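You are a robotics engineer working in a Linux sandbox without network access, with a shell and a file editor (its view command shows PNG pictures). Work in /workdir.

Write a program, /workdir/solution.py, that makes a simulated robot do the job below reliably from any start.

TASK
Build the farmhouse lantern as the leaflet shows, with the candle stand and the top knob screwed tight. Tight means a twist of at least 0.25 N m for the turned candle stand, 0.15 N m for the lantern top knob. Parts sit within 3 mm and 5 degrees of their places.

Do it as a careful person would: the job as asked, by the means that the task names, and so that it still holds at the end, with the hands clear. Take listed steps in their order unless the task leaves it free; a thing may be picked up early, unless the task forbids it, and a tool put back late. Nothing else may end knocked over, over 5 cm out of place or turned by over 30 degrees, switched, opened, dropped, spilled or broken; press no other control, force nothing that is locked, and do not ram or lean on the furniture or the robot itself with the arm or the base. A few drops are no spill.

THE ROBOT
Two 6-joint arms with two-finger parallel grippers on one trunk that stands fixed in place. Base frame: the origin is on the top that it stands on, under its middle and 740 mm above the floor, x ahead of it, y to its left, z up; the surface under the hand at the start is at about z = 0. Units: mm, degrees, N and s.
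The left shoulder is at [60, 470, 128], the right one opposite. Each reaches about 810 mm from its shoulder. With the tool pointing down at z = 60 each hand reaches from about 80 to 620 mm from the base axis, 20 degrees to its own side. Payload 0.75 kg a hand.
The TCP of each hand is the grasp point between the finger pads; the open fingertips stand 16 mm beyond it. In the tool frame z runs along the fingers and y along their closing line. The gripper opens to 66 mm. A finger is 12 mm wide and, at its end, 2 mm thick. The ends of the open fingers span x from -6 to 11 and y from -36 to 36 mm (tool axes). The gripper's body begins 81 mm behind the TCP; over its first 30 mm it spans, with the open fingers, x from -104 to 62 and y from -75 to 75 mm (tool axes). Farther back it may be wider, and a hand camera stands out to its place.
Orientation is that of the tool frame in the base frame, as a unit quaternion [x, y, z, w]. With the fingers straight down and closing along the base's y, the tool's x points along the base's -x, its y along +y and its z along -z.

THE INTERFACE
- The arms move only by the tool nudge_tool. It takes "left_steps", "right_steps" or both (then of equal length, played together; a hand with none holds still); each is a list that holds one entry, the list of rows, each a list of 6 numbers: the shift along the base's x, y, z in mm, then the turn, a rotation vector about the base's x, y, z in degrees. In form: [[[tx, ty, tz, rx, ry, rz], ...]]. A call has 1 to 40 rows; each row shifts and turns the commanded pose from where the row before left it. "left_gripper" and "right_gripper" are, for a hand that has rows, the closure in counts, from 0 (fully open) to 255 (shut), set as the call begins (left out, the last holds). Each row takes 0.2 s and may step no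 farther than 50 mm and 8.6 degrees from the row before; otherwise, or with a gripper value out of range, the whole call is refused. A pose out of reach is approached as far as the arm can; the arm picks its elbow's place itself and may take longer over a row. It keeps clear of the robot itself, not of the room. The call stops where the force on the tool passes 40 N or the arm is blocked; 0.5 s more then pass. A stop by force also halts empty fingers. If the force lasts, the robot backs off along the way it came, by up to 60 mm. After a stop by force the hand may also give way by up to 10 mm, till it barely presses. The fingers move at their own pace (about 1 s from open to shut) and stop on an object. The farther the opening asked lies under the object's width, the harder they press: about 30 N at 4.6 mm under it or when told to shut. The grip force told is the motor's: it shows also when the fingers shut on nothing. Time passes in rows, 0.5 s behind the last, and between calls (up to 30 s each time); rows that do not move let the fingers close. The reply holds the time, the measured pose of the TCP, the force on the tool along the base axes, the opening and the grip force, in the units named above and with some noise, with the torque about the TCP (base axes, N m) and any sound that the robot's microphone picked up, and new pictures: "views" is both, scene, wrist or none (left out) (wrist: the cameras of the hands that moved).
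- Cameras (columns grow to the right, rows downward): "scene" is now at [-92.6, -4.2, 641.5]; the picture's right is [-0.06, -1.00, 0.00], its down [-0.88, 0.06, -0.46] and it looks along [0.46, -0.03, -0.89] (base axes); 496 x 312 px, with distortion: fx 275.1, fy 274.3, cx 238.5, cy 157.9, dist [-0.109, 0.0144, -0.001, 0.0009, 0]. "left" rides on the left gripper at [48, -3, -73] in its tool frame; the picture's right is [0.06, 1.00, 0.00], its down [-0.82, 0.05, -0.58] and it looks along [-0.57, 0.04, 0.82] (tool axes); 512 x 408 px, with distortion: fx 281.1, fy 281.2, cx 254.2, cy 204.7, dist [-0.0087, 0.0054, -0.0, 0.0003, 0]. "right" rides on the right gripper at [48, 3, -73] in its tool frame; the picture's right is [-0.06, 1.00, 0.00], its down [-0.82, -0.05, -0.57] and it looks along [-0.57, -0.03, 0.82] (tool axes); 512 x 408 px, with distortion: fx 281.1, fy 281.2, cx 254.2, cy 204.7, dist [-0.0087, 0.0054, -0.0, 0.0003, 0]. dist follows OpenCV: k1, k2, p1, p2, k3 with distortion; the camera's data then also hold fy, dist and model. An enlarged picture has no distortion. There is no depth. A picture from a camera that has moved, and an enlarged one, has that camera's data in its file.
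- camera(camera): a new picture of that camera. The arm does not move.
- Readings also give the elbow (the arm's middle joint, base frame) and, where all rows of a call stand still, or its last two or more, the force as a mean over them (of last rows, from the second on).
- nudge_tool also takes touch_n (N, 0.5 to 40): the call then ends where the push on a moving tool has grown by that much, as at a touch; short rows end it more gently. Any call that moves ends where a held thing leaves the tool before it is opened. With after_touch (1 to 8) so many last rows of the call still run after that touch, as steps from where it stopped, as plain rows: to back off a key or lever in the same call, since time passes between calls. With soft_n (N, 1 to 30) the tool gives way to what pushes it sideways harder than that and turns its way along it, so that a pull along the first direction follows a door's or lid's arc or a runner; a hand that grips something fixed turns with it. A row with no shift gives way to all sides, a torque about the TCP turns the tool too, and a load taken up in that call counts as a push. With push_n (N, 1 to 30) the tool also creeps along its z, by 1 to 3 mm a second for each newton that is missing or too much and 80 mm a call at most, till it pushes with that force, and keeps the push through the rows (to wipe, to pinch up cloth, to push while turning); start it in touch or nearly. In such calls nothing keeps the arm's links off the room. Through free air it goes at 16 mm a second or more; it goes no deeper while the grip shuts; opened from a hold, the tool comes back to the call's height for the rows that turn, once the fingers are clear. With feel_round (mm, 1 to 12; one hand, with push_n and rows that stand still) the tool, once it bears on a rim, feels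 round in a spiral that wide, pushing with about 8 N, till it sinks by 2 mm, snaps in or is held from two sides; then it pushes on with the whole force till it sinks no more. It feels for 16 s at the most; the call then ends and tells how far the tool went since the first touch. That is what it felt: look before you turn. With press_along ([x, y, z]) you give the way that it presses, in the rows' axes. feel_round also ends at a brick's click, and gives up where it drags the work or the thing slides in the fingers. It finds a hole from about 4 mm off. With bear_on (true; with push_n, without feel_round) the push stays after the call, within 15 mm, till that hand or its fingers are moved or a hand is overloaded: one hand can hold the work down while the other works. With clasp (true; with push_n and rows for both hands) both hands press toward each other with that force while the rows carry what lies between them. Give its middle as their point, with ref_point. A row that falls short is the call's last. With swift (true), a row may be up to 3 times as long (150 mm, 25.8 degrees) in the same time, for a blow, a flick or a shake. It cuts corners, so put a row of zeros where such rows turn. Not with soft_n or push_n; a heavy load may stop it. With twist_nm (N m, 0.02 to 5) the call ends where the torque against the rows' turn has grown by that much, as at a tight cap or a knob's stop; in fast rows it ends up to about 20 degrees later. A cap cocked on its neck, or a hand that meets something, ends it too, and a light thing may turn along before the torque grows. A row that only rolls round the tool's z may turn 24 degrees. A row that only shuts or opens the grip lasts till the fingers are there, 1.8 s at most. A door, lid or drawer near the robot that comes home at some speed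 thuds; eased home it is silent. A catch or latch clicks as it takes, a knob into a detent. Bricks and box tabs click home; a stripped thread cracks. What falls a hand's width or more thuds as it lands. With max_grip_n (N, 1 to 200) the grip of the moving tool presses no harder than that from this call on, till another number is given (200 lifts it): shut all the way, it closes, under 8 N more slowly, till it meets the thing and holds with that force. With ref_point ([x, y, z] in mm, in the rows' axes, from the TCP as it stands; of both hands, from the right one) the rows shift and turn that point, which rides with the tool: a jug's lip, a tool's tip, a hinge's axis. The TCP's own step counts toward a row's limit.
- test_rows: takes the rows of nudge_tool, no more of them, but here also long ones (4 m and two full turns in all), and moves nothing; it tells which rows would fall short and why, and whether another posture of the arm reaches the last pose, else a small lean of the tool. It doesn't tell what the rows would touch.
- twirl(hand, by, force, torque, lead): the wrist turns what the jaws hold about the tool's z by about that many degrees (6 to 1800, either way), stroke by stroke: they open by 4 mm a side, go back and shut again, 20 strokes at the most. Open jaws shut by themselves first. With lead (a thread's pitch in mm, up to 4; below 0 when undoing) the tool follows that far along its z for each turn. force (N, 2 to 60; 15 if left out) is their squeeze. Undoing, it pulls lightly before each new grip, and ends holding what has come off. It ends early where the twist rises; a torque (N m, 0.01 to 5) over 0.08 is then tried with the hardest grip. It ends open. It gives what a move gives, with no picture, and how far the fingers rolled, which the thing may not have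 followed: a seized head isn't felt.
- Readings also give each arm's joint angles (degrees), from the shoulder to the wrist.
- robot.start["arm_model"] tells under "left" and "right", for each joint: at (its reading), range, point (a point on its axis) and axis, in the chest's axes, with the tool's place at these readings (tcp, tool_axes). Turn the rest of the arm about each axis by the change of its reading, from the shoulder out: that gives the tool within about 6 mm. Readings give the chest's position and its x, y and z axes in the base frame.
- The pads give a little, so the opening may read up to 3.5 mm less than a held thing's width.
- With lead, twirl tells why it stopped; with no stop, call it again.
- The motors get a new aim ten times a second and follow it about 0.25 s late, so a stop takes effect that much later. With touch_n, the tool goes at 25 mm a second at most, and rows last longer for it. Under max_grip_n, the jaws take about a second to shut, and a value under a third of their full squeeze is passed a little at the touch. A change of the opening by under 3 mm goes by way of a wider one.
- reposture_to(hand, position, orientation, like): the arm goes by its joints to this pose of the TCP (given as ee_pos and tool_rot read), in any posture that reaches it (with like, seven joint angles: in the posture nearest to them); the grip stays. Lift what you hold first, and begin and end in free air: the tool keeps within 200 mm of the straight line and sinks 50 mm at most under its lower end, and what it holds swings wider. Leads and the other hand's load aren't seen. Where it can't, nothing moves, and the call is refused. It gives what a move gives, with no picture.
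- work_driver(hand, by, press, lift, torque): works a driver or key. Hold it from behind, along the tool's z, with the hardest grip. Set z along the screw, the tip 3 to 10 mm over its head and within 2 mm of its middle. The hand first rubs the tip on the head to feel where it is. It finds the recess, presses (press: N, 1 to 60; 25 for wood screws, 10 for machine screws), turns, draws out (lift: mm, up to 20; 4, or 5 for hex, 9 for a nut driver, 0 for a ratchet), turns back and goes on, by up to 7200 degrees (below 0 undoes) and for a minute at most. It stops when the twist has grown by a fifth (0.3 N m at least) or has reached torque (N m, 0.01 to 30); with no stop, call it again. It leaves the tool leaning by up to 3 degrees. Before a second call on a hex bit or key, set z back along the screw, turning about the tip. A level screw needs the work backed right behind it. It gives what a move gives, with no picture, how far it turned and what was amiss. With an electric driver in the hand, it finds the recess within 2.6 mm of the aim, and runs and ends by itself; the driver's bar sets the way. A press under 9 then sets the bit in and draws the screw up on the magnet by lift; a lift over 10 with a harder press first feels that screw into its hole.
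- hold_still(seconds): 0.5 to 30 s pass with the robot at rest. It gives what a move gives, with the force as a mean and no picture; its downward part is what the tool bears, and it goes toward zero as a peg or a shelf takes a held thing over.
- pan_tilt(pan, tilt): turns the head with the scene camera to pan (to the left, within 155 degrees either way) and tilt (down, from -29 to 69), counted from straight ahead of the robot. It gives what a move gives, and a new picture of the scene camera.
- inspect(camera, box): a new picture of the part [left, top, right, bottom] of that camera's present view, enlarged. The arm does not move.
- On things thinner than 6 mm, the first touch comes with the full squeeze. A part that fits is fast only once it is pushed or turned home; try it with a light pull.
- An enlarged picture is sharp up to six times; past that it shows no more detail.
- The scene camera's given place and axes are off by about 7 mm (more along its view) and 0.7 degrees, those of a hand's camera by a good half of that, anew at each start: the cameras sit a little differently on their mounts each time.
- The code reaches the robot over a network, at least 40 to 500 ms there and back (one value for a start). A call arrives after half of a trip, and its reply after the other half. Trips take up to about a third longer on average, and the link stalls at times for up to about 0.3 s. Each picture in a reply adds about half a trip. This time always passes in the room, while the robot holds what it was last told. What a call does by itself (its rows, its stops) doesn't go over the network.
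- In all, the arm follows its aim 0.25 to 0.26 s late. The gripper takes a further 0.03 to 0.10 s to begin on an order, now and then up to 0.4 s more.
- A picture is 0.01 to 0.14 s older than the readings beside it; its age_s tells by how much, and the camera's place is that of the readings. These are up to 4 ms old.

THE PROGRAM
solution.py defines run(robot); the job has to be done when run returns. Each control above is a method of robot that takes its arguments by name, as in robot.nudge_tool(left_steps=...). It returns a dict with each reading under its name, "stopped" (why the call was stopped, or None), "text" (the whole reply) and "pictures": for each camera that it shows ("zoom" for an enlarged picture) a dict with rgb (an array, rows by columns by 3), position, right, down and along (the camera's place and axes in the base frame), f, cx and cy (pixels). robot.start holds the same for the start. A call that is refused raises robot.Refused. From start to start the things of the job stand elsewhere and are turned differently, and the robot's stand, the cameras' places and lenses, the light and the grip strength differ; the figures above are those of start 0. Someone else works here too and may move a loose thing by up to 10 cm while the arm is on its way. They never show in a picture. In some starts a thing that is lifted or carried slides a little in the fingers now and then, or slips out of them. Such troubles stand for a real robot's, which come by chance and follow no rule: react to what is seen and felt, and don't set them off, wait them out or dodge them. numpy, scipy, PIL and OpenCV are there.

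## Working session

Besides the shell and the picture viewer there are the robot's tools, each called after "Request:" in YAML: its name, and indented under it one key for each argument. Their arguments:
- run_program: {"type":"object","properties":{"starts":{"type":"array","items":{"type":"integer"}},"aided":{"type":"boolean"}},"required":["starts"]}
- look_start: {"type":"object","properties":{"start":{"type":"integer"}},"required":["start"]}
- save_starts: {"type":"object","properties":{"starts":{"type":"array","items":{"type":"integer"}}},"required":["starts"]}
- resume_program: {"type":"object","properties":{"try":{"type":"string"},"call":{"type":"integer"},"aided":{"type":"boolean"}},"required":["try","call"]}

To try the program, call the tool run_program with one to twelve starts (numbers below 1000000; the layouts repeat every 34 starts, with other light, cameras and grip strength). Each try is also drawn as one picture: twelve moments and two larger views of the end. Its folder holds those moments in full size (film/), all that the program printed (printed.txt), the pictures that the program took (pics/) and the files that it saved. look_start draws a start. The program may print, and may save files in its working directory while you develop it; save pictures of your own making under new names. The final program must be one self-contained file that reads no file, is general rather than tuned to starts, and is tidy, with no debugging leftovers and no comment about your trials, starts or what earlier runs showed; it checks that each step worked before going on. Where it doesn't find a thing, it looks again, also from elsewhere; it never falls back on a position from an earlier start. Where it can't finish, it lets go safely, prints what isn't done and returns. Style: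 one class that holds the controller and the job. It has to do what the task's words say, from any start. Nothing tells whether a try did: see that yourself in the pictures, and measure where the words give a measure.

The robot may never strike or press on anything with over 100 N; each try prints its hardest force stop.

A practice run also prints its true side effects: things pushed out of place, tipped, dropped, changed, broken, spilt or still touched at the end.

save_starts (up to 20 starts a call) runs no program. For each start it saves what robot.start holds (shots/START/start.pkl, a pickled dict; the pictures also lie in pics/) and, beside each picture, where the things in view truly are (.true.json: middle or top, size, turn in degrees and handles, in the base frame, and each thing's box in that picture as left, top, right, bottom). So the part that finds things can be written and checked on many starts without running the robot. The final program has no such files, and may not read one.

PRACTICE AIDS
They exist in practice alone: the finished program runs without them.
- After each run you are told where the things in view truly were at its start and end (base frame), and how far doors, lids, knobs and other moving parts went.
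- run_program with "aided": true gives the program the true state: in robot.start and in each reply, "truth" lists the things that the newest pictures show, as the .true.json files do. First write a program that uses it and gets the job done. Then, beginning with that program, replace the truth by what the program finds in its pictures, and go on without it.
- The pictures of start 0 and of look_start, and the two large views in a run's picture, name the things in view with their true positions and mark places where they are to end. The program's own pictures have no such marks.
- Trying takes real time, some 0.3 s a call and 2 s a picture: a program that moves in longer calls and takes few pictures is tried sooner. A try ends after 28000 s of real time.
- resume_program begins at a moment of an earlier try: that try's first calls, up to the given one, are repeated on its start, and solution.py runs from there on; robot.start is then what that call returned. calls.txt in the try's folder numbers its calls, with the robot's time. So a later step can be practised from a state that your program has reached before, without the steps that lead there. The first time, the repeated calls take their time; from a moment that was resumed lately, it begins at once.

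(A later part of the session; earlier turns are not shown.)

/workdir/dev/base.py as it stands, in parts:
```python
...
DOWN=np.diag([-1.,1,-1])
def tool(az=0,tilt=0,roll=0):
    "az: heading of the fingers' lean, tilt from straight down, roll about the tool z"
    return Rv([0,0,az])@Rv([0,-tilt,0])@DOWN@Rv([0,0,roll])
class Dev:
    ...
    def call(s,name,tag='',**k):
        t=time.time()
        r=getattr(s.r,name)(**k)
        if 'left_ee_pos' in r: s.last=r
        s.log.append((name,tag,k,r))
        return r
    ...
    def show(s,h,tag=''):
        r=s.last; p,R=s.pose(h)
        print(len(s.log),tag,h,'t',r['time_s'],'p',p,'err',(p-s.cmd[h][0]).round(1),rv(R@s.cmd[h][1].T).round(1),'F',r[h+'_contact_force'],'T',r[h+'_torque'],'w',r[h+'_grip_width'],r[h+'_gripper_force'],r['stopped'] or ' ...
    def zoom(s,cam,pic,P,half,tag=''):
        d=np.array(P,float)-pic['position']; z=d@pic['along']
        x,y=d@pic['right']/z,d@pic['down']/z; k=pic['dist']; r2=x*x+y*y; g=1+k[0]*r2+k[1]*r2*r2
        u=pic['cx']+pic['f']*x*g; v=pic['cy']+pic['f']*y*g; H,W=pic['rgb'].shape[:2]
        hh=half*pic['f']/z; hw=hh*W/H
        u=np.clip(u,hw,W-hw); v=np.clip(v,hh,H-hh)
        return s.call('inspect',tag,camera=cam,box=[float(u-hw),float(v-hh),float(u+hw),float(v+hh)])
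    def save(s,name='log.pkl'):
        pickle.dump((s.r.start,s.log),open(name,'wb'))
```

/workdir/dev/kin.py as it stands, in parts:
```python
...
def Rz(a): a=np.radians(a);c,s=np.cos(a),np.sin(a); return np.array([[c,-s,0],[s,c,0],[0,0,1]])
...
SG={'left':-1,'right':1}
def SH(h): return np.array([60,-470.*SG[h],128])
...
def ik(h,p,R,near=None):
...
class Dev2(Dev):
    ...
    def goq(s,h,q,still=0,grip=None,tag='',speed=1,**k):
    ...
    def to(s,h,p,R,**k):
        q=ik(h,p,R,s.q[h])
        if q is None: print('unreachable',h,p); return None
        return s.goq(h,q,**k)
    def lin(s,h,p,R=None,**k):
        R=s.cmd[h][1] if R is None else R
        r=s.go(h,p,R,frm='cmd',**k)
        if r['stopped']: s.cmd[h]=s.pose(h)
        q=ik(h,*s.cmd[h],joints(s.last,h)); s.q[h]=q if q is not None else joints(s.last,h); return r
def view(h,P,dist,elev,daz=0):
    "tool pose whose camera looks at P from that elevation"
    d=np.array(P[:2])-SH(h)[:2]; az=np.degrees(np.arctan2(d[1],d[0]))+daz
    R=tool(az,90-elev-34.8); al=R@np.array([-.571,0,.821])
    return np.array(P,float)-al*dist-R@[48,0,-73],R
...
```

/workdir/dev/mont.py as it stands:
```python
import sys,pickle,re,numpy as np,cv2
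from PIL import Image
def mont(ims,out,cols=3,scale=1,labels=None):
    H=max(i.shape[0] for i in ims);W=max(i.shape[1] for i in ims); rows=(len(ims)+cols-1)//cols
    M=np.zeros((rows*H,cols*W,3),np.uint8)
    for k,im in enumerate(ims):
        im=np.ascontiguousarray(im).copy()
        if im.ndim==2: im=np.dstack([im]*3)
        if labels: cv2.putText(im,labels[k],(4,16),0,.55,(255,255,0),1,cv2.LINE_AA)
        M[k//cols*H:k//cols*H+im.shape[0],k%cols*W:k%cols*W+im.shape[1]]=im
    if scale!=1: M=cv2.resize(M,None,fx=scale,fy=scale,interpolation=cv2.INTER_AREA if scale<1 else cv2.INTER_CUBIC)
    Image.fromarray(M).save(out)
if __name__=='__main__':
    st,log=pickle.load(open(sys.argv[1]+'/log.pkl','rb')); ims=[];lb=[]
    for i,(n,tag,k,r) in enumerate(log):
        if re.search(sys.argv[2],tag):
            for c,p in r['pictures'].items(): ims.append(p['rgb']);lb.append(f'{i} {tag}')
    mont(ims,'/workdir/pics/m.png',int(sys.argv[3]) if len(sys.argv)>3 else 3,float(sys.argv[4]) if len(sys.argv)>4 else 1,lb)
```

View /workdir/pics/m.png

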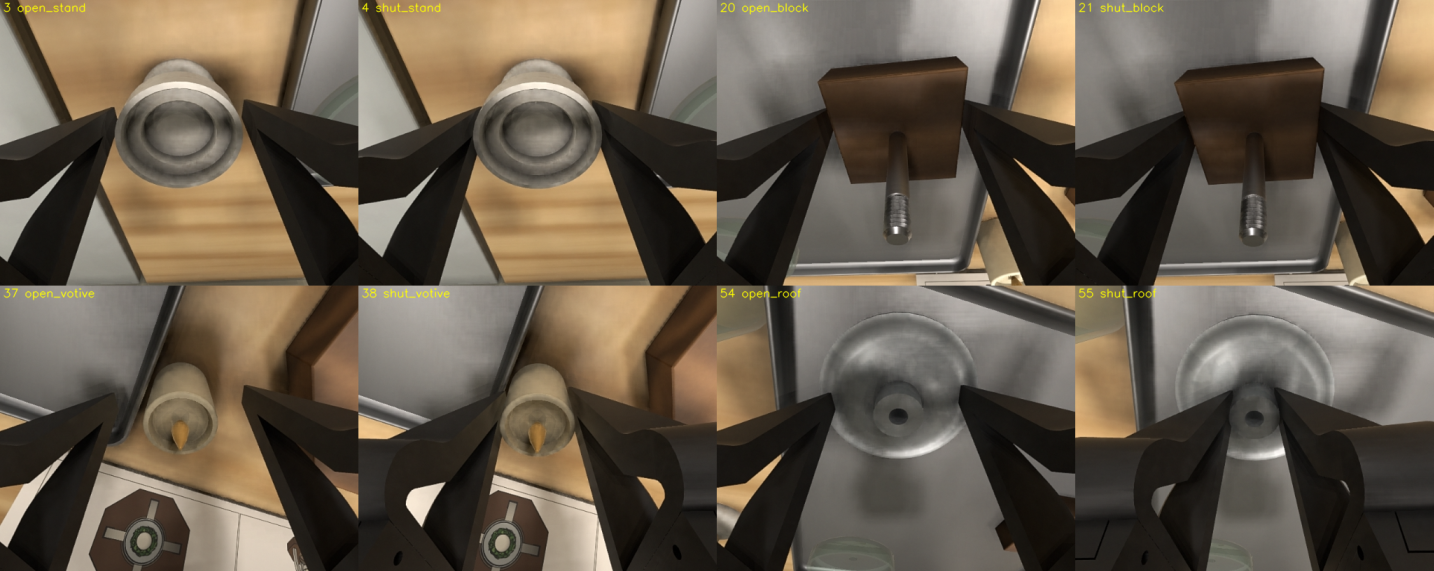

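```bash
cd /workdir
mkdir -p src; cat > src/a_geom.py <<'E'
"""Builds the farmhouse lantern with two arms, guided by edge models of its parts."""
import itertools

import cv2
import numpy as np
from scipy.optimize import least_squares
from scipy.spatial import ConvexHull
from scipy.spatial.transform import Rotation

UP = np.array([0.0, 0.0, 1.0])


# ---------------------------------------------------------------- rigid motions (mm, degrees)

def unit(v):
    v = np.asarray(v, float)
    return v / np.maximum(np.linalg.norm(v, axis=-1, keepdims=True), 1e-12)


def turn(vector):
    return cv2.Rodrigues(np.radians(np.asarray(vector, float)))[0]


def turn_of(rotation):
    return Rotation.from_matrix(rotation).as_rotvec(degrees=True)


def rot_x(angle):
    return turn([angle, 0, 0])


def rot_y(angle):
    return turn([0, angle, 0])


def rot_z(angle):
    return turn([0, 0, angle])


def frame(origin=(0, 0, 0), rotation=None):
    pose = np.eye(4)
    pose[:3, 3] = origin
    if rotation is not None:
        pose[:3, :3] = rotation
    return pose


def inverse(pose):
    return frame(-pose[:3, :3].T @ pose[:3, 3], pose[:3, :3].T)


def apply(pose, points):
    return np.asarray(points, float) @ pose[:3, :3].T + pose[:3, 3]


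def shifted(pose, shift):
    return frame(pose[:3, 3] + shift, pose[:3, :3])


def stepped(pose, step):
    """The pose after a shift and a turn about its own origin, both in the outer axes."""
    return frame(pose[:3, 3] + step[:3], turn(step[3:]) @ pose[:3, :3])


def step_between(start, end):
    return np.r_[end[:3, 3] - start[:3, 3], turn_of(end[:3, :3] @ start[:3, :3].T)]


def heading_of(vector):
    return np.degrees(np.arctan2(vector[1], vector[0]))


def level(angle):
    return np.array([np.cos(np.radians(angle)), np.sin(np.radians(angle)), 0.0])


def wrapped(angle, period=360.0):
    return (angle + period / 2) % period - period / 2


def lean_of(pose):
    return np.degrees(np.arccos(np.clip(pose[2, 2], -1, 1)))


# ---------------------------------------------------------------- shapes

class Lathe:
    """A body of revolution about z. The profile (r, z) runs anticlockwise round its section;
    a third entry marks a corner that shows as a ring."""

    def __init__(self, profile, clear=False, pitch=2.0):
        self.profile = np.array([p[:2] for p in profile], float)
        self.sharp = np.array([len(p) > 2 for p in profile])
        self.clear = clear
        self.radius, self.top = self.profile.max(axis=0)
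        self.bottom = self.profile[:, 1].min()
        along = np.roll(self.profile, -1, axis=0) - self.profile
        self.normals = unit(np.c_[along[:, 1], -along[:, 0]])
        counts = np.where(self.profile[:, 0] > 0, np.clip(6.3 * self.profile[:, 0] / pitch, 16, 72), 0).astype(int)
        self.ring = np.repeat(np.arange(len(counts)), counts)
        self.ring_angle = np.concatenate([(np.arange(n) + 0.5) * 2 * np.pi / max(n, 1) for n in counts])
        counts = np.maximum(np.linalg.norm(along, axis=1) / pitch, 1).astype(int)
        self.side = np.repeat(np.arange(len(counts)), counts)
        self.side_share = np.concatenate([(np.arange(n) + 0.5) / n for n in counts])[:, None]
        section = np.zeros((int(8 * (self.top - self.bottom)) + 17, int(8 * self.radius) + 9), np.uint8)
        cv2.fillPoly(section, [np.round((self.profile - [0, self.bottom - 1]) * 8).astype(np.int32)], 1)
        self.section = cv2.erode(section, np.ones((7, 7), np.uint8)) > 0

    def edges(self, eye):
        """Points and tangents of the rings and the outline as seen from the eye, and which of them count."""
        r, z = self.profile[self.ring].T
        cos, sin = np.cos(self.ring_angle), np.sin(self.ring_angle)
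        radial = eye[0] * cos + eye[1] * sin - r
        after, before = self.normals[self.ring], self.normals[self.ring - 1]
        faces_after = after[:, 0] * radial + after[:, 1] * (eye[2] - z) > 0
        faces_before = before[:, 0] * radial + before[:, 1] * (eye[2] - z) > 0
        shows = np.where(self.sharp[self.ring], faces_after | faces_before | self.clear, faces_after != faces_before)
        points, tangents, valid = [np.c_[r * cos, r * sin, z]], [np.c_[-sin, cos, 0 * z]], [shows]
        start, end = self.profile[self.side], np.roll(self.profile, -1, axis=0)[self.side]
        r, z = (start + self.side_share * (end - start)).T
        nr, nz = self.normals[self.side].T
        grazing = (nr * r + nz * (z - eye[2])) / (np.maximum(nr, 1e-6) * max(np.hypot(eye[0], eye[1]), 1e-6))
        for sign in (1, -1):
            angle = np.arctan2(eye[1], eye[0]) + sign * np.arccos(np.clip(grazing, -1, 1))
            cos, sin = np.cos(angle), np.sin(angle)
            points.append(np.c_[r * cos, r * sin, z])
            tangents.append(np.c_[-nz * cos, -nz * sin, nr])
            valid.append((np.abs(grazing) < 0.97) & (nr > 0.1))
        return np.vstack(points), np.vstack(tangents), np.concatenate(valid)

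    def hides(self, points, eye):
        hidden = np.zeros(len(points), bool)
        if self.clear:
            return hidden
        rays = unit(eye - points)
        middle = np.array([0, 0, (self.top + self.bottom) / 2])
        size = np.hypot(self.radius, (self.top - self.bottom) / 2)
        nearest = ((middle - points) * rays).sum(axis=1)
        near = np.flatnonzero(np.linalg.norm(points + rays * nearest[:, None] - middle, axis=1) < size)
        reach = np.maximum(nearest[near, None] + np.arange(-size, size, 1.0), 0)
        probes = points[near, None] + rays[near, None] * reach[..., None]
        rows = np.clip((probes[..., 2] - self.bottom + 1) * 8, 0, self.section.shape[0] - 1).astype(int)
        columns = np.minimum(np.hypot(probes[..., 0], probes[..., 1]) * 8, self.section.shape[1] - 1).astype(int)
        hidden[near] = (self.section[rows, columns] & (reach > 0.5)).any(axis=1)
        return hidden

    def distance(self, points):
        radial = np.hypot(points[:, 0], points[:, 1]) - self.radius
        return np.maximum(radial, np.maximum(points[:, 2] - self.top, self.bottom - points[:, 2]))


class Solid:
    """Convex pieces, given by their corners, with the straight edges that show and any turned pieces."""

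    def __init__(self, pieces, lines=(), turned=(), pitch=3.0):
        self.corners = np.vstack(pieces)
        self.hulls = [np.unique(ConvexHull(piece).equations.round(6), axis=0) for piece in pieces]
        self.turned = list(turned)
        self.lines = np.array(lines, float).reshape(-1, 2, 3)
        counts = np.maximum(np.linalg.norm(self.lines[:, 1] - self.lines[:, 0], axis=1) / pitch, 1).astype(int)
        self.line = np.repeat(np.arange(len(counts)), counts)
        self.share = np.array([(i + 0.5) / n for n in counts for i in range(n)]).reshape(-1, 1)

    def edges(self, eye):
        start, end = self.lines[self.line, 0], self.lines[self.line, 1]
        sets = [(start + self.share * (end - start), unit(end - start), np.ones(len(start), bool))]
        sets += [piece.edges(eye) for piece in self.turned]
        return tuple(np.concatenate(column) for column in zip(*sets))

    def hides(self, points, eye, margin=-0.3):
        hidden = np.zeros(len(points), bool)
        for planes in self.hulls:
            outside = points @ planes[:, :3].T + planes[:, 3] - margin
            rate = (eye - points) @ planes[:, :3].T
            crossing = -outside / np.where(np.abs(rate) < 1e-9, 1e-9, rate)
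            enter = np.where(rate < 0, crossing, 0).max(axis=1)
            hidden |= np.maximum(enter, 0) < np.where(rate < 0, 1, crossing).min(axis=1)
        for piece in self.turned:
            hidden |= piece.hides(points, eye)
        return hidden

    def distance(self, points):
        gaps = [(points @ planes[:, :3].T + planes[:, 3]).max(axis=1) for planes in self.hulls]
        return np.min(gaps + [piece.distance(points) for piece in self.turned], axis=0)


def box(xs, ys, zs):
    return np.array(list(itertools.product(xs, ys, zs)), float)


def polygon(apothem, sides, z, middle=(0, 0)):
    return np.array([level((i + 0.5) * 360 / sides) * apothem / np.cos(np.pi / sides) + [*middle, z]
                     for i in range(sides)])


def loop(corners):
    return list(zip(corners, np.roll(corners, -1, axis=0)))


def prism(apothem, sides, height):
    """The corners and the edges of a regular prism that stands on z = 0."""
    low, high = polygon(apothem, sides, 0), polygon(apothem, sides, height)
    return np.vstack([low, high]), loop(low) + loop(high) + list(zip(low, high))

E
cat > src/c_vis.py <<'E'

# ---------------------------------------------------------------- seeing

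class Node:
    """Something with a pose: a part, a hand or a camera. It rides on its parent."""

    def __init__(self, name, pose, shape=None, parent=None):
        self.name, self.local, self.shape, self.parent = name, pose, shape, parent

    @property
    def pose(self):
        return self.local if self.parent is None else self.parent.pose @ self.local

    @pose.setter
    def pose(self, pose):
        self.local = pose if self.parent is None else inverse(self.parent.pose) @ pose

    @property
    def place(self):
        return self.pose[:3, 3]

    def attach(self, parent):
        pose, self.parent = self.pose, parent
        self.pose = pose

    def chain(self):
        return [self] + ([] if self.parent is None else self.parent.chain())


class View:
    """A picture without distortion, and the camera that took it."""

    def __init__(self, picture, camera):
        self.camera = camera
        self.f, self.middle = picture["f"], np.array([picture["cx"], picture["cy"]])
        self.rgb = np.ascontiguousarray(picture["rgb"])
        self.size = np.array(self.rgb.shape[1::-1])
        self.image = cv2.GaussianBlur(np.sqrt(self.rgb.astype(np.float32) + 8) * 20, (0, 0), 0.8)
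        self._strengths = None

    def project(self, points):
        local = apply(inverse(self.camera.pose), points)
        depth = np.maximum(local[..., 2], 1.0)
        return local[..., :2] / depth[..., None] * self.f + self.middle, depth

    def rays(self, pixels):
        pixels = np.atleast_2d(pixels)
        return np.c_[(pixels - self.middle) / self.f, np.ones(len(pixels))] @ self.camera.pose[:3, :3].T

    def on_plane(self, pixels, height):
        rays = self.rays(pixels)
        return self.camera.place + rays * ((height - self.camera.place[2]) / rays[:, 2:])

    def inside(self, pixels, margin=3):
        return np.all((pixels >= margin) & (pixels <= self.size - 1 - margin), axis=-1)

    def sample(self, pixels, image=None):
        pixels = pixels.astype(np.float32)
        return cv2.remap(self.image if image is None else image, pixels[..., 0], pixels[..., 1],
                         cv2.INTER_LINEAR, borderMode=cv2.BORDER_REPLICATE)

    def strengths(self):
        """For each of twelve directions, how clearly an edge runs across it, from 0 to 1."""
        if self._strengths is None:
            gx, gy = (cv2.Sobel(self.image, cv2.CV_32F, *d, scale=1 / 8) for d in ((1, 0), (0, 1)))
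            xx, xy, yy = (cv2.GaussianBlur((a * b).sum(axis=2), (0, 0), 0.7) for a, b in ((gx, gx), (gx, gy), (gy, gy)))
            size = np.sqrt(xx + yy)
            ridge = size / (size + 1.0 + cv2.GaussianBlur(size, (0, 0), 5.0))
            self._strengths = []
            for angle in np.arange(12) * np.pi / 12:
                c, s = np.float32(np.cos(angle)), np.float32(np.sin(angle))
                share = (c * c * xx + 2 * c * s * xy + s * s * yy) / (xx + yy + 1e-6)
                self._strengths.append(ridge * (share ** 4 - 0.27))
        return self._strengths


class Outline:
    """The edges of a body that one view should show, and the edges found near them."""

    def __init__(self, view, body, others=()):
        self.view, self.body = view, body
        pose, eye = body.pose, view.camera.place
        own_eye = apply(inverse(pose), eye)
        points, tangents, valid = body.shape.edges(own_eye)
        pixels, depth = view.project(apply(pose, points))
        valid = valid & view.inside(pixels) & (depth > 15)
        valid &= np.linalg.norm(np.cross(tangents, unit(own_eye - points)), axis=1) > 0.25
        index = np.flatnonzero(valid)
        index = index[~body.shape.hides(points[index], own_eye)]
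        for other in others:
            if other is not body and len(index):
                into = inverse(other.pose)
                index = index[~other.shape.hides(apply(into @ pose, points[index]), apply(into, eye))]
        self.index, self.points = index, points[index]
        along = view.project(apply(pose, self.points + 0.1 * tangents[index]))[0] - pixels[index]
        self.normals = unit(along[:, ::-1] * [1, -1])
        self.pixels, self.scale = pixels[index], view.f / depth[index]
        self.found = self.quality = None

    def scores(self, low, high):
        """The mean edge strength under the outline for each whole-pixel shift from low to high."""
        strengths, size = self.view.strengths(), np.subtract(high, low) + 1
        total = np.zeros(size[::-1], np.float32)
        bins = np.round(np.arctan2(self.normals[:, 1], self.normals[:, 0]) * 12 / np.pi).astype(int) % 12
        width, height = self.view.size
        for (u, v), b in zip((np.round(self.pixels).astype(int) + low).tolist(), bins.tolist()):
            u0, v0, u1, v1 = max(u, 0), max(v, 0), min(u + size[0], width), min(v + size[1], height)
            if u1 > u0 and v1 > v0:
                total[v0 - v:v1 - v, u0 - u:u1 - u] += strengths[b][v0:v1, u0:u1]
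        return total / max(len(bins), 1)

    def snap(self, reach):
        """Takes the shift within reach (mm) that best lays the outline on the picture's edges."""
        span = int(np.clip(reach * np.median(self.scale), 2, 150))
        scores = self.scores((-span, -span), (span, span))
        grid = np.arange(-span, span + 1) / span
        scores *= 1 - 0.12 * (grid[None] ** 2 + grid[:, None] ** 2)
        shift = np.array(np.unravel_index(scores.argmax(), scores.shape)[::-1]) - span
        self.found = ((self.pixels + shift) * self.normals).sum(axis=1)[:, None]
        self.quality = np.ones_like(self.found)

    def search(self, reach):
        """Finds up to three edges across each point of the outline, within reach (mm)."""
        span = np.clip(reach * np.median(self.scale), 2.5, 40)
        across = np.arange(-span - 1, span + 1.01, 0.5)
        line = self.pixels[:, None] + across[:, None] * self.normals[:, None]
        sideways = self.normals[:, None, ::-1] * [1, -1]
        colours = sum(self.view.sample(line + k * sideways) for k in (-2.4, -1.2, 0, 1.2, 2.4)) / 5
        slope = np.linalg.norm(colours[:, 2:] - colours[:, :-2], axis=2)
        left, middle, right = slope[:, :-2], slope[:, 1:-1], slope[:, 2:]
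        peaks = np.where((middle > left) & (middle >= right) & self.view.inside(line[:, 2:-2], 1), middle, 0)
        offsets = across[2:-2] + 0.25 * (right - left) / np.maximum(2 * middle - left - right, 1e-6)
        best = np.argsort(-peaks, axis=1)[:, :3]
        peaks = np.take_along_axis(peaks, best, axis=1)
        self.found = (self.pixels * self.normals).sum(axis=1)[:, None] + np.take_along_axis(offsets, best, axis=1)
        self.quality = peaks ** 2 / (peaks ** 2 + 1.5 ** 2) * np.sqrt(peaks / (peaks[:, :1] + 1e-6))

    def misses(self, width):
        """How far (mm) each point lies from its likeliest edge, and how much that edge counts."""
        pixels = self.view.project(apply(self.body.pose, self.points))[0]
        misses = (self.found - (pixels * self.normals).sum(axis=1)[:, None]) / self.scale[:, None]
        spread = np.maximum(width, 0.8 / self.scale)[:, None]
        weights = self.quality / (1 + (misses / spread) ** 2) ** 2
        rows, best = np.arange(len(misses)), weights.argmax(axis=1)
        return misses[rows, best], weights[rows, best]

    def gradients(self):
        """The points in the room, and for each the way in which a move changes its miss."""
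        points, camera = apply(self.body.pose, self.points), self.view.camera.pose
        local = apply(inverse(camera), points)
        inward = -(self.normals * local[:, :2]).sum(axis=1) / local[:, 2]
        return points, np.c_[self.normals, inward] @ camera[:3, :3].T

    @property
    def support(self):
        """The share of the outline that lies on edges of the picture."""
        if self.found is None or not len(self.points):
            return 0.0
        return float(np.mean(self.misses(0.5)[1] > 0.3))


def fit(pairs, free, others=(), reach=0.0, widths=(2.5, 1.2, 0.6, 0.35)):
    """Moves the free nodes till the bodies' outlines lie on the edges in their views.

    pairs holds (view, body); free gives for each node how far its pose may be off, as six standard deviations
    along and about the base axes; reach (mm) is how far to search at first. Returns the outlines."""
    nodes = list(free)
    start = {node: node.local for node in nodes}
    stiffness = np.concatenate([1 / np.square(np.asarray(free[node], float)) for node in nodes])
    outlines = []
    for width in ((None,) if reach else ()) + tuple(widths):
        outlines = [Outline(view, body, others) for view, body in pairs]
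        usable = [outline for outline in outlines if len(outline.points) >= 6]
        for outline in usable:
            outline.snap(reach) if width is None else outline.search(2 * width)
        for _ in range(4):
            drift = np.concatenate([step_between(node.pose @ inverse(node.local) @ start[node], node.pose)
                                    for node in nodes])
            matrix, vector = np.diag(stiffness), -stiffness * drift
            for outline in usable:
                misses, weights = outline.misses(1e3 if width is None else width)
                points, ways = outline.gradients()
                rows = np.zeros((len(points), 6 * len(nodes)))
                for i, node in enumerate(nodes):
                    sign = (node in outline.body.chain()) - (node in outline.view.camera.chain())
                    rows[:, 6 * i:6 * i + 6] = sign * np.c_[ways, np.radians(np.cross(points - node.place, ways))]
                noise = 0.12 ** 2 + (0.4 / outline.scale) ** 2 + (3.0 if width is None else width / 3) ** 2
                weights = weights / noise * min(1.0, 60 / len(points))
                matrix += (rows.T * weights) @ rows
                vector += rows.T @ (weights * misses)
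            steps = np.linalg.solve(matrix, vector).reshape(-1, 6)
            for node, step in sorted(zip(nodes, steps), key=lambda item: -len(item[0].chain())):
                node.pose = stepped(node.pose, step)
    return outlines

E
cat > dev/lib.py <<'E'
import glob,pickle,sys
for _f in sorted(glob.glob('/workdir/src/[a-e]_*.py')): exec(compile(open(_f).read(),_f,'exec'))
from mont import mont
np.set_printoptions(precision=2,suppress=True,linewidth=170)
def campose(p): 
    R=np.c_[p['right'],p['down'],p['along']]; u,s,v=np.linalg.svd(R); return frame(p['position'],u@v)
def load(run):
    return pickle.load(open(glob.glob(f'/workdir/runs/{run:03d}_*/log.pkl')[0],'rb'))
def tagged(log,tag):
    return [r for n,t,k,r in log if t==tag and r['pictures']][0]
def mkview(r,cam=None):
    p=list(r['pictures'].values())[0]; return View(p,cam or Node('cam',campose(p)))
def draw(view,outs,k=1,gam=1):
    im=cv2.resize(view.rgb,None,fx=k,fy=k,interpolation=cv2.INTER_CUBIC)
    if gam!=1: im=(255*(im/255.)**gam).astype(np.uint8)
    for o in outs:
        if o.view is not view or not len(o.points): continue
        px=view.project(apply(o.body.pose,o.points))[0]
        w=o.misses(.5)[1] if o.found is not None else np.ones(len(px))
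        for (u,v),ww in zip((px+.5)*k-.5,w): cv2.circle(im,(int(u*16),int(v*16)),14,(0,255,0) if ww>.3 else (255,0,0),-1,cv2.LINE_AA,4)
    return im
def shapefit(make,p0,sig,items,rounds=(1.5,1,.6,.4,.3,.3),verbose=True):
    "items: (view, body, free). Refits the shape's parameters along with the poses."
    p0=np.array(p0,float); p=p0.copy(); sig=np.broadcast_to(np.array(sig,float),p.shape); act=np.flatnonzero(sig>0)
    def edges_like(ref,shape,eye):
        def cp(a,b):
            for k in('ring','ring_angle','side','side_share','line','share'):
                if hasattr(a,k): setattr(b,k,getattr(a,k))
            for x,y in zip(getattr(a,'turned',[]),getattr(b,'turned',[])): cp(x,y)
        cp(ref,shape); return shape.edges(eye)[0]
    for w in rounds:
        sh=make(p); alts=[make(p+np.eye(len(p))[j]*.02) for j in act]; outs=[]
        n=len(act)+6*len(items); A=np.zeros((n,n)); b=np.zeros(n)
        A[range(len(act)),range(len(act))]=1/sig[act]**2; b[:len(act)]=-(p-p0)[act]/sig[act]**2
        for i,(v,body,fr) in enumerate(items):
            body.shape=sh; o=fit([(v,body)],{body:fr},widths=(w,))[0]; o=Outline(v,body); o.search(2*w); outs.append(o)
            m,wt=o.misses(w); P,ways=o.gradients(); eye=apply(inverse(body.pose),v.camera.place); J=np.zeros((len(m),n))
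            for j,a in enumerate(alts): J[:,j]=((edges_like(sh,a,eye)[o.index]-o.points)@body.pose[:3,:3].T*ways).sum(1)/.02
            s=len(act)+6*i; J[:,s:s+6]=np.c_[ways,np.radians(np.cross(P-body.place,ways))]
            wt=wt/(.15**2+(.5/o.scale)**2)*.3; A+=(J.T*wt)@J; b+=J.T@(wt*m); A[range(s,s+6),range(s,s+6)]+=1/np.array(fr,float)**2
        d=np.linalg.solve(A,b); p[act]+=d[:len(act)]
        for i,(v,body,fr) in enumerate(items): body.pose=stepped(body.pose,d[len(act)+6*i:][:6])
    sd=np.zeros(len(p)); sd[act]=np.sqrt(np.diag(np.linalg.inv(A)))[:len(act)]
    outs=[]
    for v,body,fr in items: body.shape=make(p); outs+=fit([(v,body)],{body:fr},widths=(.35,))
    if verbose: print(p,'\n sd',sd,'\n support',[round(o.support,2) for o in outs])
    return p,outs
E
cat > dev/g1.py <<'E'
from lib import *
st,log=load(4); T={o['name'].split()[-1]:o for o in st['truth']}
S=1
def floor(p):
    h,rm,mx,my,sr=p
    c,l=prism(95,8,h)
    for a in(0,90,180,270): l+=loop(box([rm-mx,rm+mx],[-my,my],[h])[[0,1,3,2]]@rot_z(a).T)
    return Solid([c],l,[Lathe([(0,h),(sr,h),(sr,42),(sr-1,43,S),(0,43)])])
def items(n,tags,shape,yaw=0):
    o=T[n]; out=[]
    for t in tags:
        v=mkview(tagged(log,t)); b=Node(n,frame([*o['centre'][:2],o['foot_top_z'][0]],rot_z(o['yaw']+yaw)),shape)
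        fr=[8,8,8,2,2,3]; fit([(v,b)],{b:fr},reach=25); out.append((v,b,fr))
    return out
ims=[]
def go(n,tags,make,p0,sig):
    it=items(n,tags,make(p0)); print(n); p,outs=shapefit(make,p0,sig,it)
    for o in outs: ims.append(draw(o.view,[o],1,.7))
    return p
def lathe(prof,**k):
    fl=[len(q)>2 for q in prof]
    return (lambda p:Lathe([(*q,S) if f else tuple(q) for q,f in zip(np.reshape(p,(-1,2)),fl)],**k)),np.array([q[:2] for q in prof],float).ravel()
if __name__=='__main__':
    go('floor',['scene_floor','floor_35'],floor,[28,70,10,10,4],[3,3,2,2,1])
    go('dish',['scene_dish','dish_75','dish_35'],lambda p:Lathe([(p[0],0),(p[3],0,S),(46,16,S),(p[1],16,S),(p[4],p[2],S),(p[0],p[2],S)],clear=True),[4.5,43,3,46,43],1.5)
    go('chimney',['scene_chimney','chimney_75','chimney_45'],lambda p:Lathe([(p[0],0,S),(p[1],0,S),(p[1],62,S),(p[0],62,S)],clear=True),[22,24.5],[1,1])
    go('roof',['scene_roof','roof_75','roof_45'],lambda p:Lathe([(p[0],0),(41.5,0,S),(41.5,p[1],S),(p[2],p[3],S),(p[2],18,S),(p[0],18,S)]),[4.5,3.5,12,3],1.5)
    def block(p):
        c,l=prism(p[3],4,p[0]); return Solid([c],l,[Lathe([(0,p[0]),(p[1],p[0],S),(p[1],68-p[2]),(p[1]-p[2],68,S),(0,68)])])
    go('block',['scene_block','block_75','block_35'],block,[20,4,1,29],[2,1,.5,.0])
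    mont(ims,'/workdir/pics/m.png',4,.9)
E
cd dev; time python3 g1.py
```

```text
floor
[26.43 69.24 11.18  9.53  3.94] 
 sd [0.16 0.15 0.15 0.16 0.11] 
 support [0.79, 0.63]
dish
[ 4.49 42.99  4.22 45.95 42.86] 
 sd [0.07 0.05 0.1  0.07 0.06] 
 support [0.77, 0.89, 0.74]
chimney
[22.15 24.55] 
 sd [0.07 0.07] 
 support [0.83, 0.73, 0.96]
roof
[ 4.47  3.04 11.99  2.92] 
 sd [0.06 0.11 0.04 0.17] 
 support [0.98, 0.98, 1.0]
block
[19.01  3.92  1.03 29.  ] 
 sd [0.1  0.03 0.07 0.  ] 
 support [0.96, 0.97, 0.97]
real	0m6.330s
user	0m3.823s
sys	0m0.294s
```

View /workdir/pics/m.png

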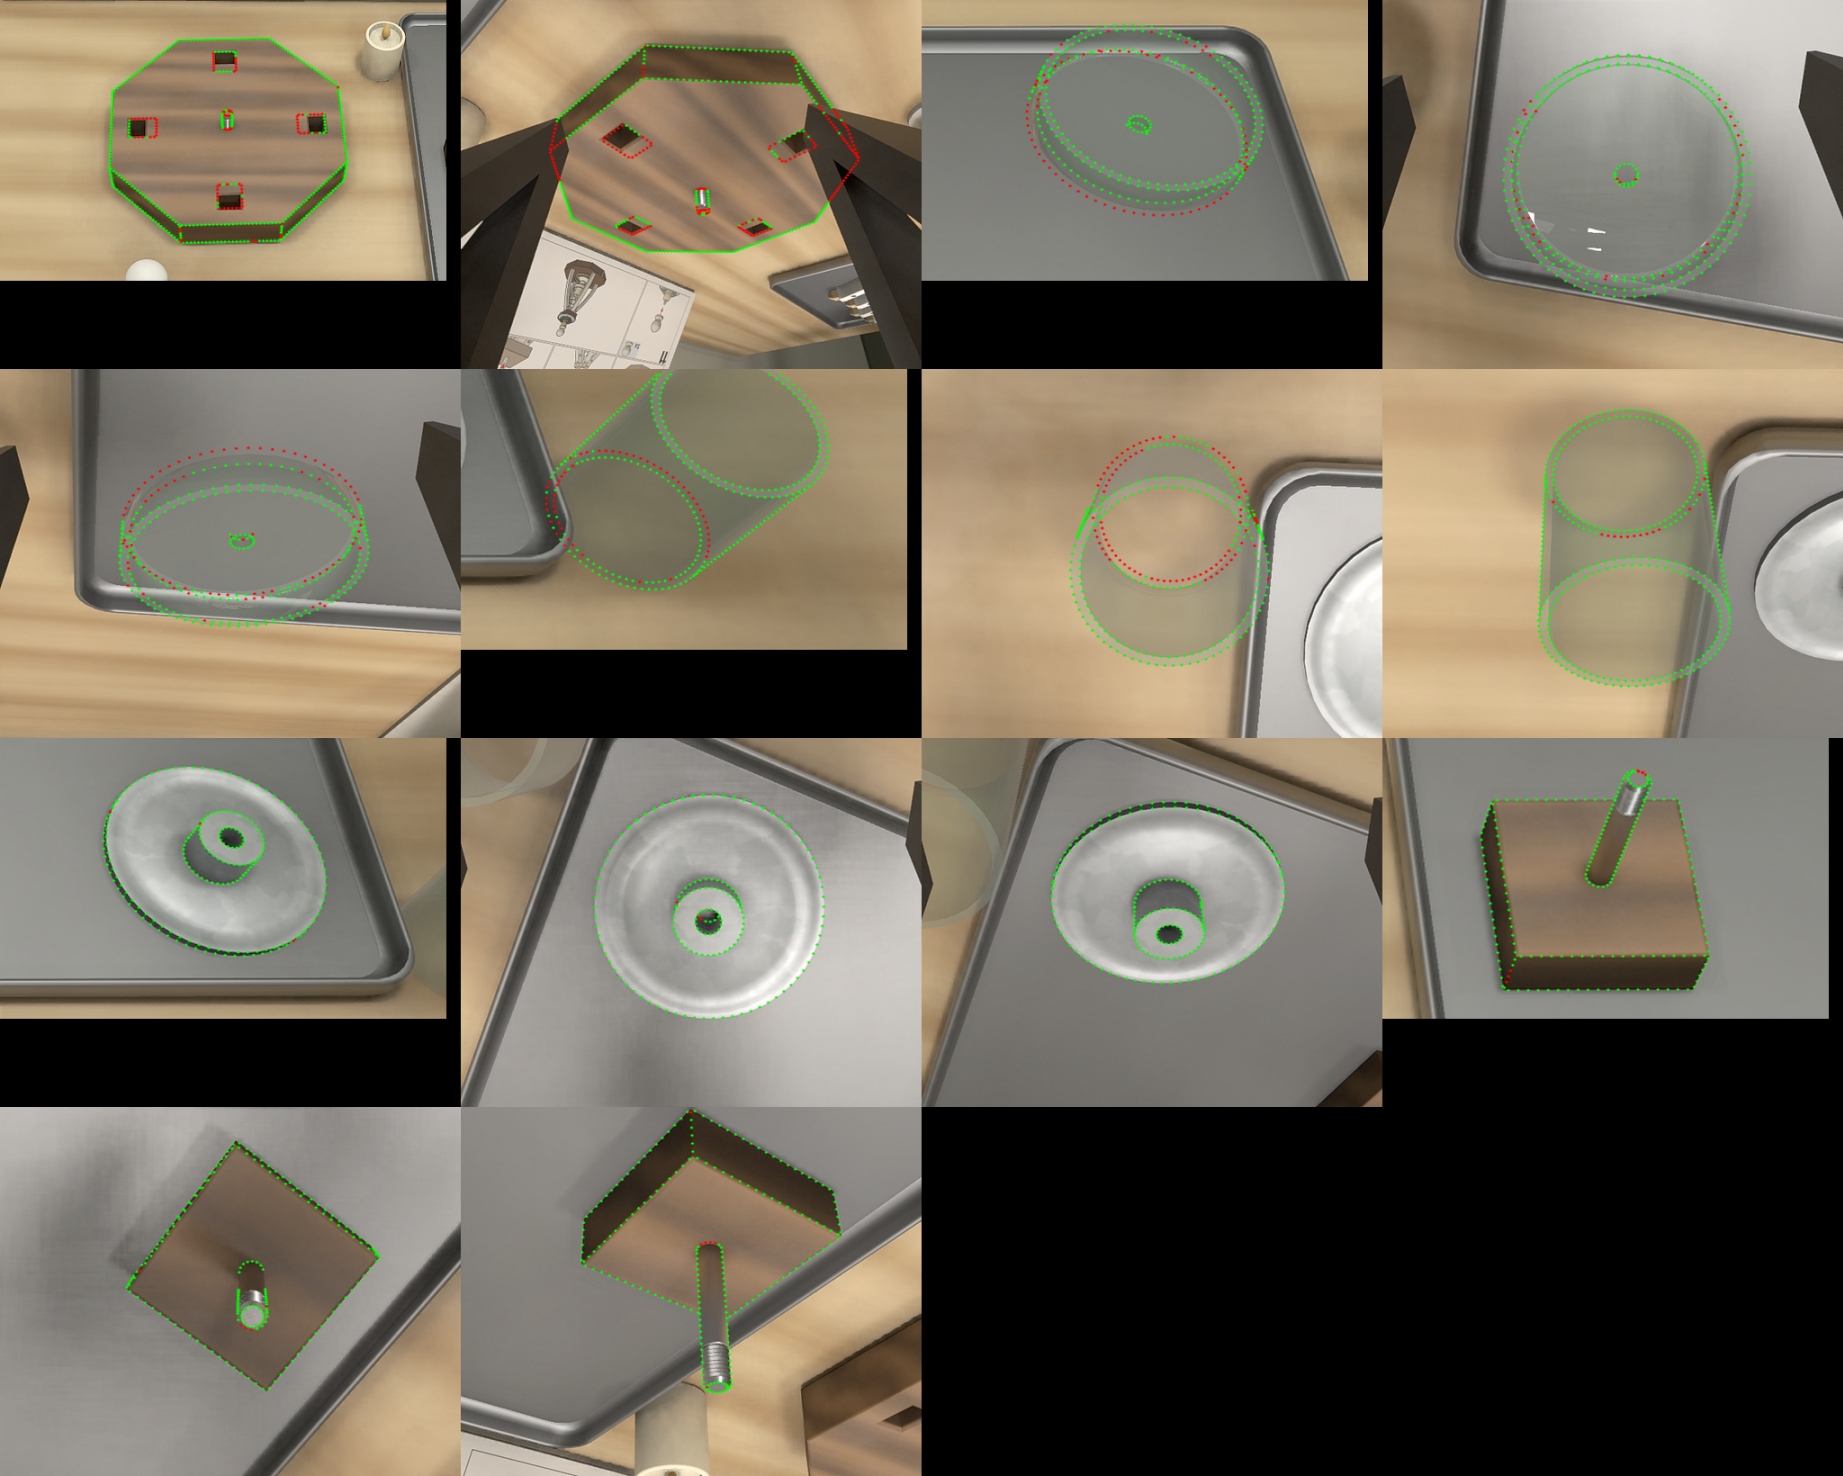

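```bash
cd /workdir; sed -i 's/^        print(len(s.log),tag/        if tag and not getattr(s,"quiet",0): print(len(s.log),tag/' dev/base.py
cat > solution.py <<'E'
import sys,os,time
sys.path.insert(0,'/workdir/dev')
from kin import *
def run(robot):
    d=Dev2(robot); d.quiet=1; T={}
    park={h:ik(h,[250,-480*SG[h],330],tool(0,10)) for h in SG}
    for h in SG: d.goq(h,park[h])
    r=d.call('pan_tilt','wide',pan=0,tilt=58); pic=r['pictures']['scene']
    for o in r['truth']: T[o['name'].split()[-1]]=o
    F=np.array(T['floor']['centre']); d.truth=r['truth']
    d.zoom('scene',pic,F,115,tag='scene_floor')
    for k in range(4):
        d.zoom('scene',pic,F+Rz(T['floor']['yaw']+90*k)@[74,0,4],35,tag='mortise%d'%k)
    P=np.array(T['rib']['centre']); d.zoom('scene',pic,P+[0,70,0],125,tag='scene_ribs')
    rng=np.random.default_rng(1)
    for h in SG:
        Q=[]
        while len(Q)<26:
            dd=F[:2]-SH(h)[:2]; az=np.degrees(np.arctan2(dd[1],dd[0]))+rng.uniform(-75,75)
            R=tool(az,rng.uniform(-25,65),rng.uniform(-170,170) if rng.random()<.6 else rng.uniform(-30,30))
            al=R@np.array([-.45,0,.89]); 
            if al[2]>-.5: continue
            p=F-al*rng.uniform(200,360)-R@[48,0,-73]
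            q=ik(h,p,R)
            if q is None or p[2]<120 or p[0]<130 or p[0]>480 or abs(q[3])>100 or abs(q[4])<15 or q[4]<0 or (p-R[:,2]*200)[0]<110: continue
            if min((p+R@[x,y,-90])[2] for x in(-110,62) for y in(-75,75))<110: continue
            Q.append(q)
        while Q:
            q=Q.pop(int(np.argmin([np.abs(q-d.q[h]).sum() for q in Q])))
            d.goq(h,q,still=2,views='wrist',tag='cal_'+h)
        if h=='left':
            d.goq(h,ik(h,[300,250,250],DOWN))
            for dx in(-70,0,70):
                p,R=view(h,P+[dx,20,0],220,85,0); R=tool(0,-28); p=P+[dx,20,0]-R@[-.571,0,.821]*230-R@[48,0,-73]
                r=d.to(h,p,R,still=2,views='wrist',tag='ribwide')
                if r: d.zoom(h,r['pictures'][h],P+[dx,20,0],60,tag='ribzoom%d'%dx)
        d.to(h,[330,-330*SG[h],280],tool(0,10))
        for g in (0,100,200,255,0): d.lin(h,d.cmd[h][0],still=5,grip=g,views='wrist',tag='fing_'+h)
        d.goq(h,park[h])
    d.save(); pickle.dump(d.truth,open('truth.pkl','wb'))
E
```

```text
(no output)
```

Request:
run_program:
  starts: [9,2]
  aided: true

```text
start 9: the program ran to its end; ended at 171 s after 83 calls; force stops 0; side effects: none; picture: runs/006_start9/film.png
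truly, at the start (base frame, mm): lantern floor middle [263.0, 11.0, 22.0], turned -166.0 degrees; small glass dish middle [408.0, -270.0, 12.0], turned 0.0 degrees; flameless votive middle [599.0, -274.0, 29.0], turned -176.0 degrees; glass chimney middle [278.0, -155.0, 31.0], turned 86.0 degrees; lantern rib middle [320.0, 366.0, 13.0], turned -90.0 degrees; lantern rib middle [328.0, 319.0, 13.0], turned -90.0 degrees; lantern rib middle [320.0, 272.0, 13.0], turned -90.0 degrees; lantern rib middle [328.0, 225.0, 13.0], turned -90.0 degrees; lantern crown block middle [298.0, -284.0, 38.0], turned 146.0 degrees; tin lantern roof middle [219.0, -424.0, 13.0], turned -120.0 degrees; boxwood ring middle [380.0, -170.0, 7.0], turned -55.0 degrees; large spacer bead middle [445.0, -89.0, 10.0], turned 24.0 degrees; turned candle stand middle [204.0, -308.0, 31.0], turned -136.0 degrees; lantern top knob middle [222.0, 498.0, 20.0], turned 40.0 degrees; lantern parts tray middle [320.0, -335.0, 7.0], turned -90.0 degrees; lantern rib tray middle [320.0, 295.0, 7.0], turned -90.0 degrees
truly, at the end (base frame, mm): lantern floor middle [263.0, 11.0, 22.0], turned -166.0 degrees; small glass dish middle [408.0, -270.0, 12.0], turned 0.0 degrees; flameless votive middle [599.0, -274.0, 29.0], turned -176.0 degrees; glass chimney middle [278.0, -155.0, 31.0], turned 86.0 degrees; lantern rib middle [320.0, 366.0, 13.0], turned -90.0 degrees; lantern rib middle [328.0, 319.0, 13.0], turned -90.0 degrees; lantern rib middle [320.0, 272.0, 13.0], turned -90.0 degrees; lantern rib middle [328.0, 225.0, 13.0], turned -90.0 degrees; lantern crown block middle [298.0, -284.0, 38.0], turned 146.0 degrees; tin lantern roof middle [219.0, -424.0, 13.0], turned -120.0 degrees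; boxwood ring middle [380.0, -170.0, 7.0], turned -55.0 degrees; large spacer bead middle [445.0, -89.0, 10.0], turned 24.0 degrees; turned candle stand middle [204.0, -308.0, 31.0], turned -136.0 degrees; lantern top knob middle [222.0, 498.0, 20.0], turned 40.0 degrees; lantern parts tray middle [320.0, -335.0, 7.0], turned -90.0 degrees; lantern rib tray middle [320.0, 295.0, 7.0], turned -90.0 degrees

start 2: the program ran to its end; ended at 208 s after 83 calls; force stops 0; side effects: none; picture: runs/006_start2/film.png
truly, at the start (base frame, mm): lantern floor middle [287.0, 127.0, 22.0], turned -173.0 degrees; small glass dish middle [474.0, -249.0, 12.0], turned 167.0 degrees; flameless votive middle [388.0, -75.0, 29.0], turned 10.0 degrees; glass chimney middle [370.0, -240.0, 35.0], turned 0.0 degrees; lantern rib middle [370.0, 466.0, 13.0], turned -90.0 degrees; lantern rib middle [378.0, 419.0, 13.0], turned -90.0 degrees; lantern rib middle [370.0, 372.0, 13.0], turned -90.0 degrees; lantern rib middle [378.0, 325.0, 13.0], turned -90.0 degrees; lantern crown block middle [350.0, -155.0, 38.0], turned -90.0 degrees; tin lantern roof middle [278.0, -263.0, 13.0], turned -111.0 degrees; boxwood ring middle [310.0, -433.0, 7.0], turned -35.0 degrees; large spacer bead middle [560.0, -351.0, 10.0], turned -10.0 degrees; turned candle stand middle [196.0, -35.0, 27.0], turned -118.0 degrees; lantern top knob middle [164.0, 268.0, 20.0], turned 18.0 degrees; lantern parts tray middle [370.0, -235.0, 7.0], turned -90.0 degrees; lantern rib tray middle [370.0, 395.0, 7.0], turned -90.0 degrees
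truly, at the end (base frame, mm): lantern floor middle [287.0, 127.0, 22.0], turned -173.0 degrees; small glass dish middle [474.0, -249.0, 12.0], turned 167.0 degrees; flameless votive middle [388.0, -75.0, 29.0], turned 10.0 degrees; glass chimney middle [370.0, -240.0, 35.0], turned 0.0 degrees; lantern rib middle [370.0, 466.0, 13.0], turned -90.0 degrees; lantern rib middle [378.0, 419.0, 13.0], turned -90.0 degrees; lantern rib middle [370.0, 372.0, 13.0], turned -90.0 degrees; lantern rib middle [378.0, 325.0, 13.0], turned -90.0 degrees; lantern crown block middle [350.0, -155.0, 38.0], turned -90.0 degrees; tin lantern roof middle [278.0, -263.0, 13.0], turned -111.0 degrees; boxwood ring middle [310.0, -433.0, 7.0], turned -35.0 degrees; large spacer bead middle [560.0, -351.0, 10.0], turned -10.0 degrees; turned candle stand middle [196.0, -35.0, 27.0], turned -118.0 degrees; lantern top knob middle [164.0, 268.0, 20.0], turned 18.0 degrees; lantern rib tray middle [370.0, 395.0, 7.0], turned -90.0 degrees; lantern parts tray middle [370.0, -235.0, 7.0], turned -90.0 degrees
```

```bash
cd /workdir; ls runs; R=$(ls -d runs/*start9 | tail -1); python3 dev/mont.py $R '^(mortise[01]|ribzoom|fing_left)' 4 .9
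```

```text
002_start0
003_start0
004_start0
005_start0
006_start2
006_start9
```

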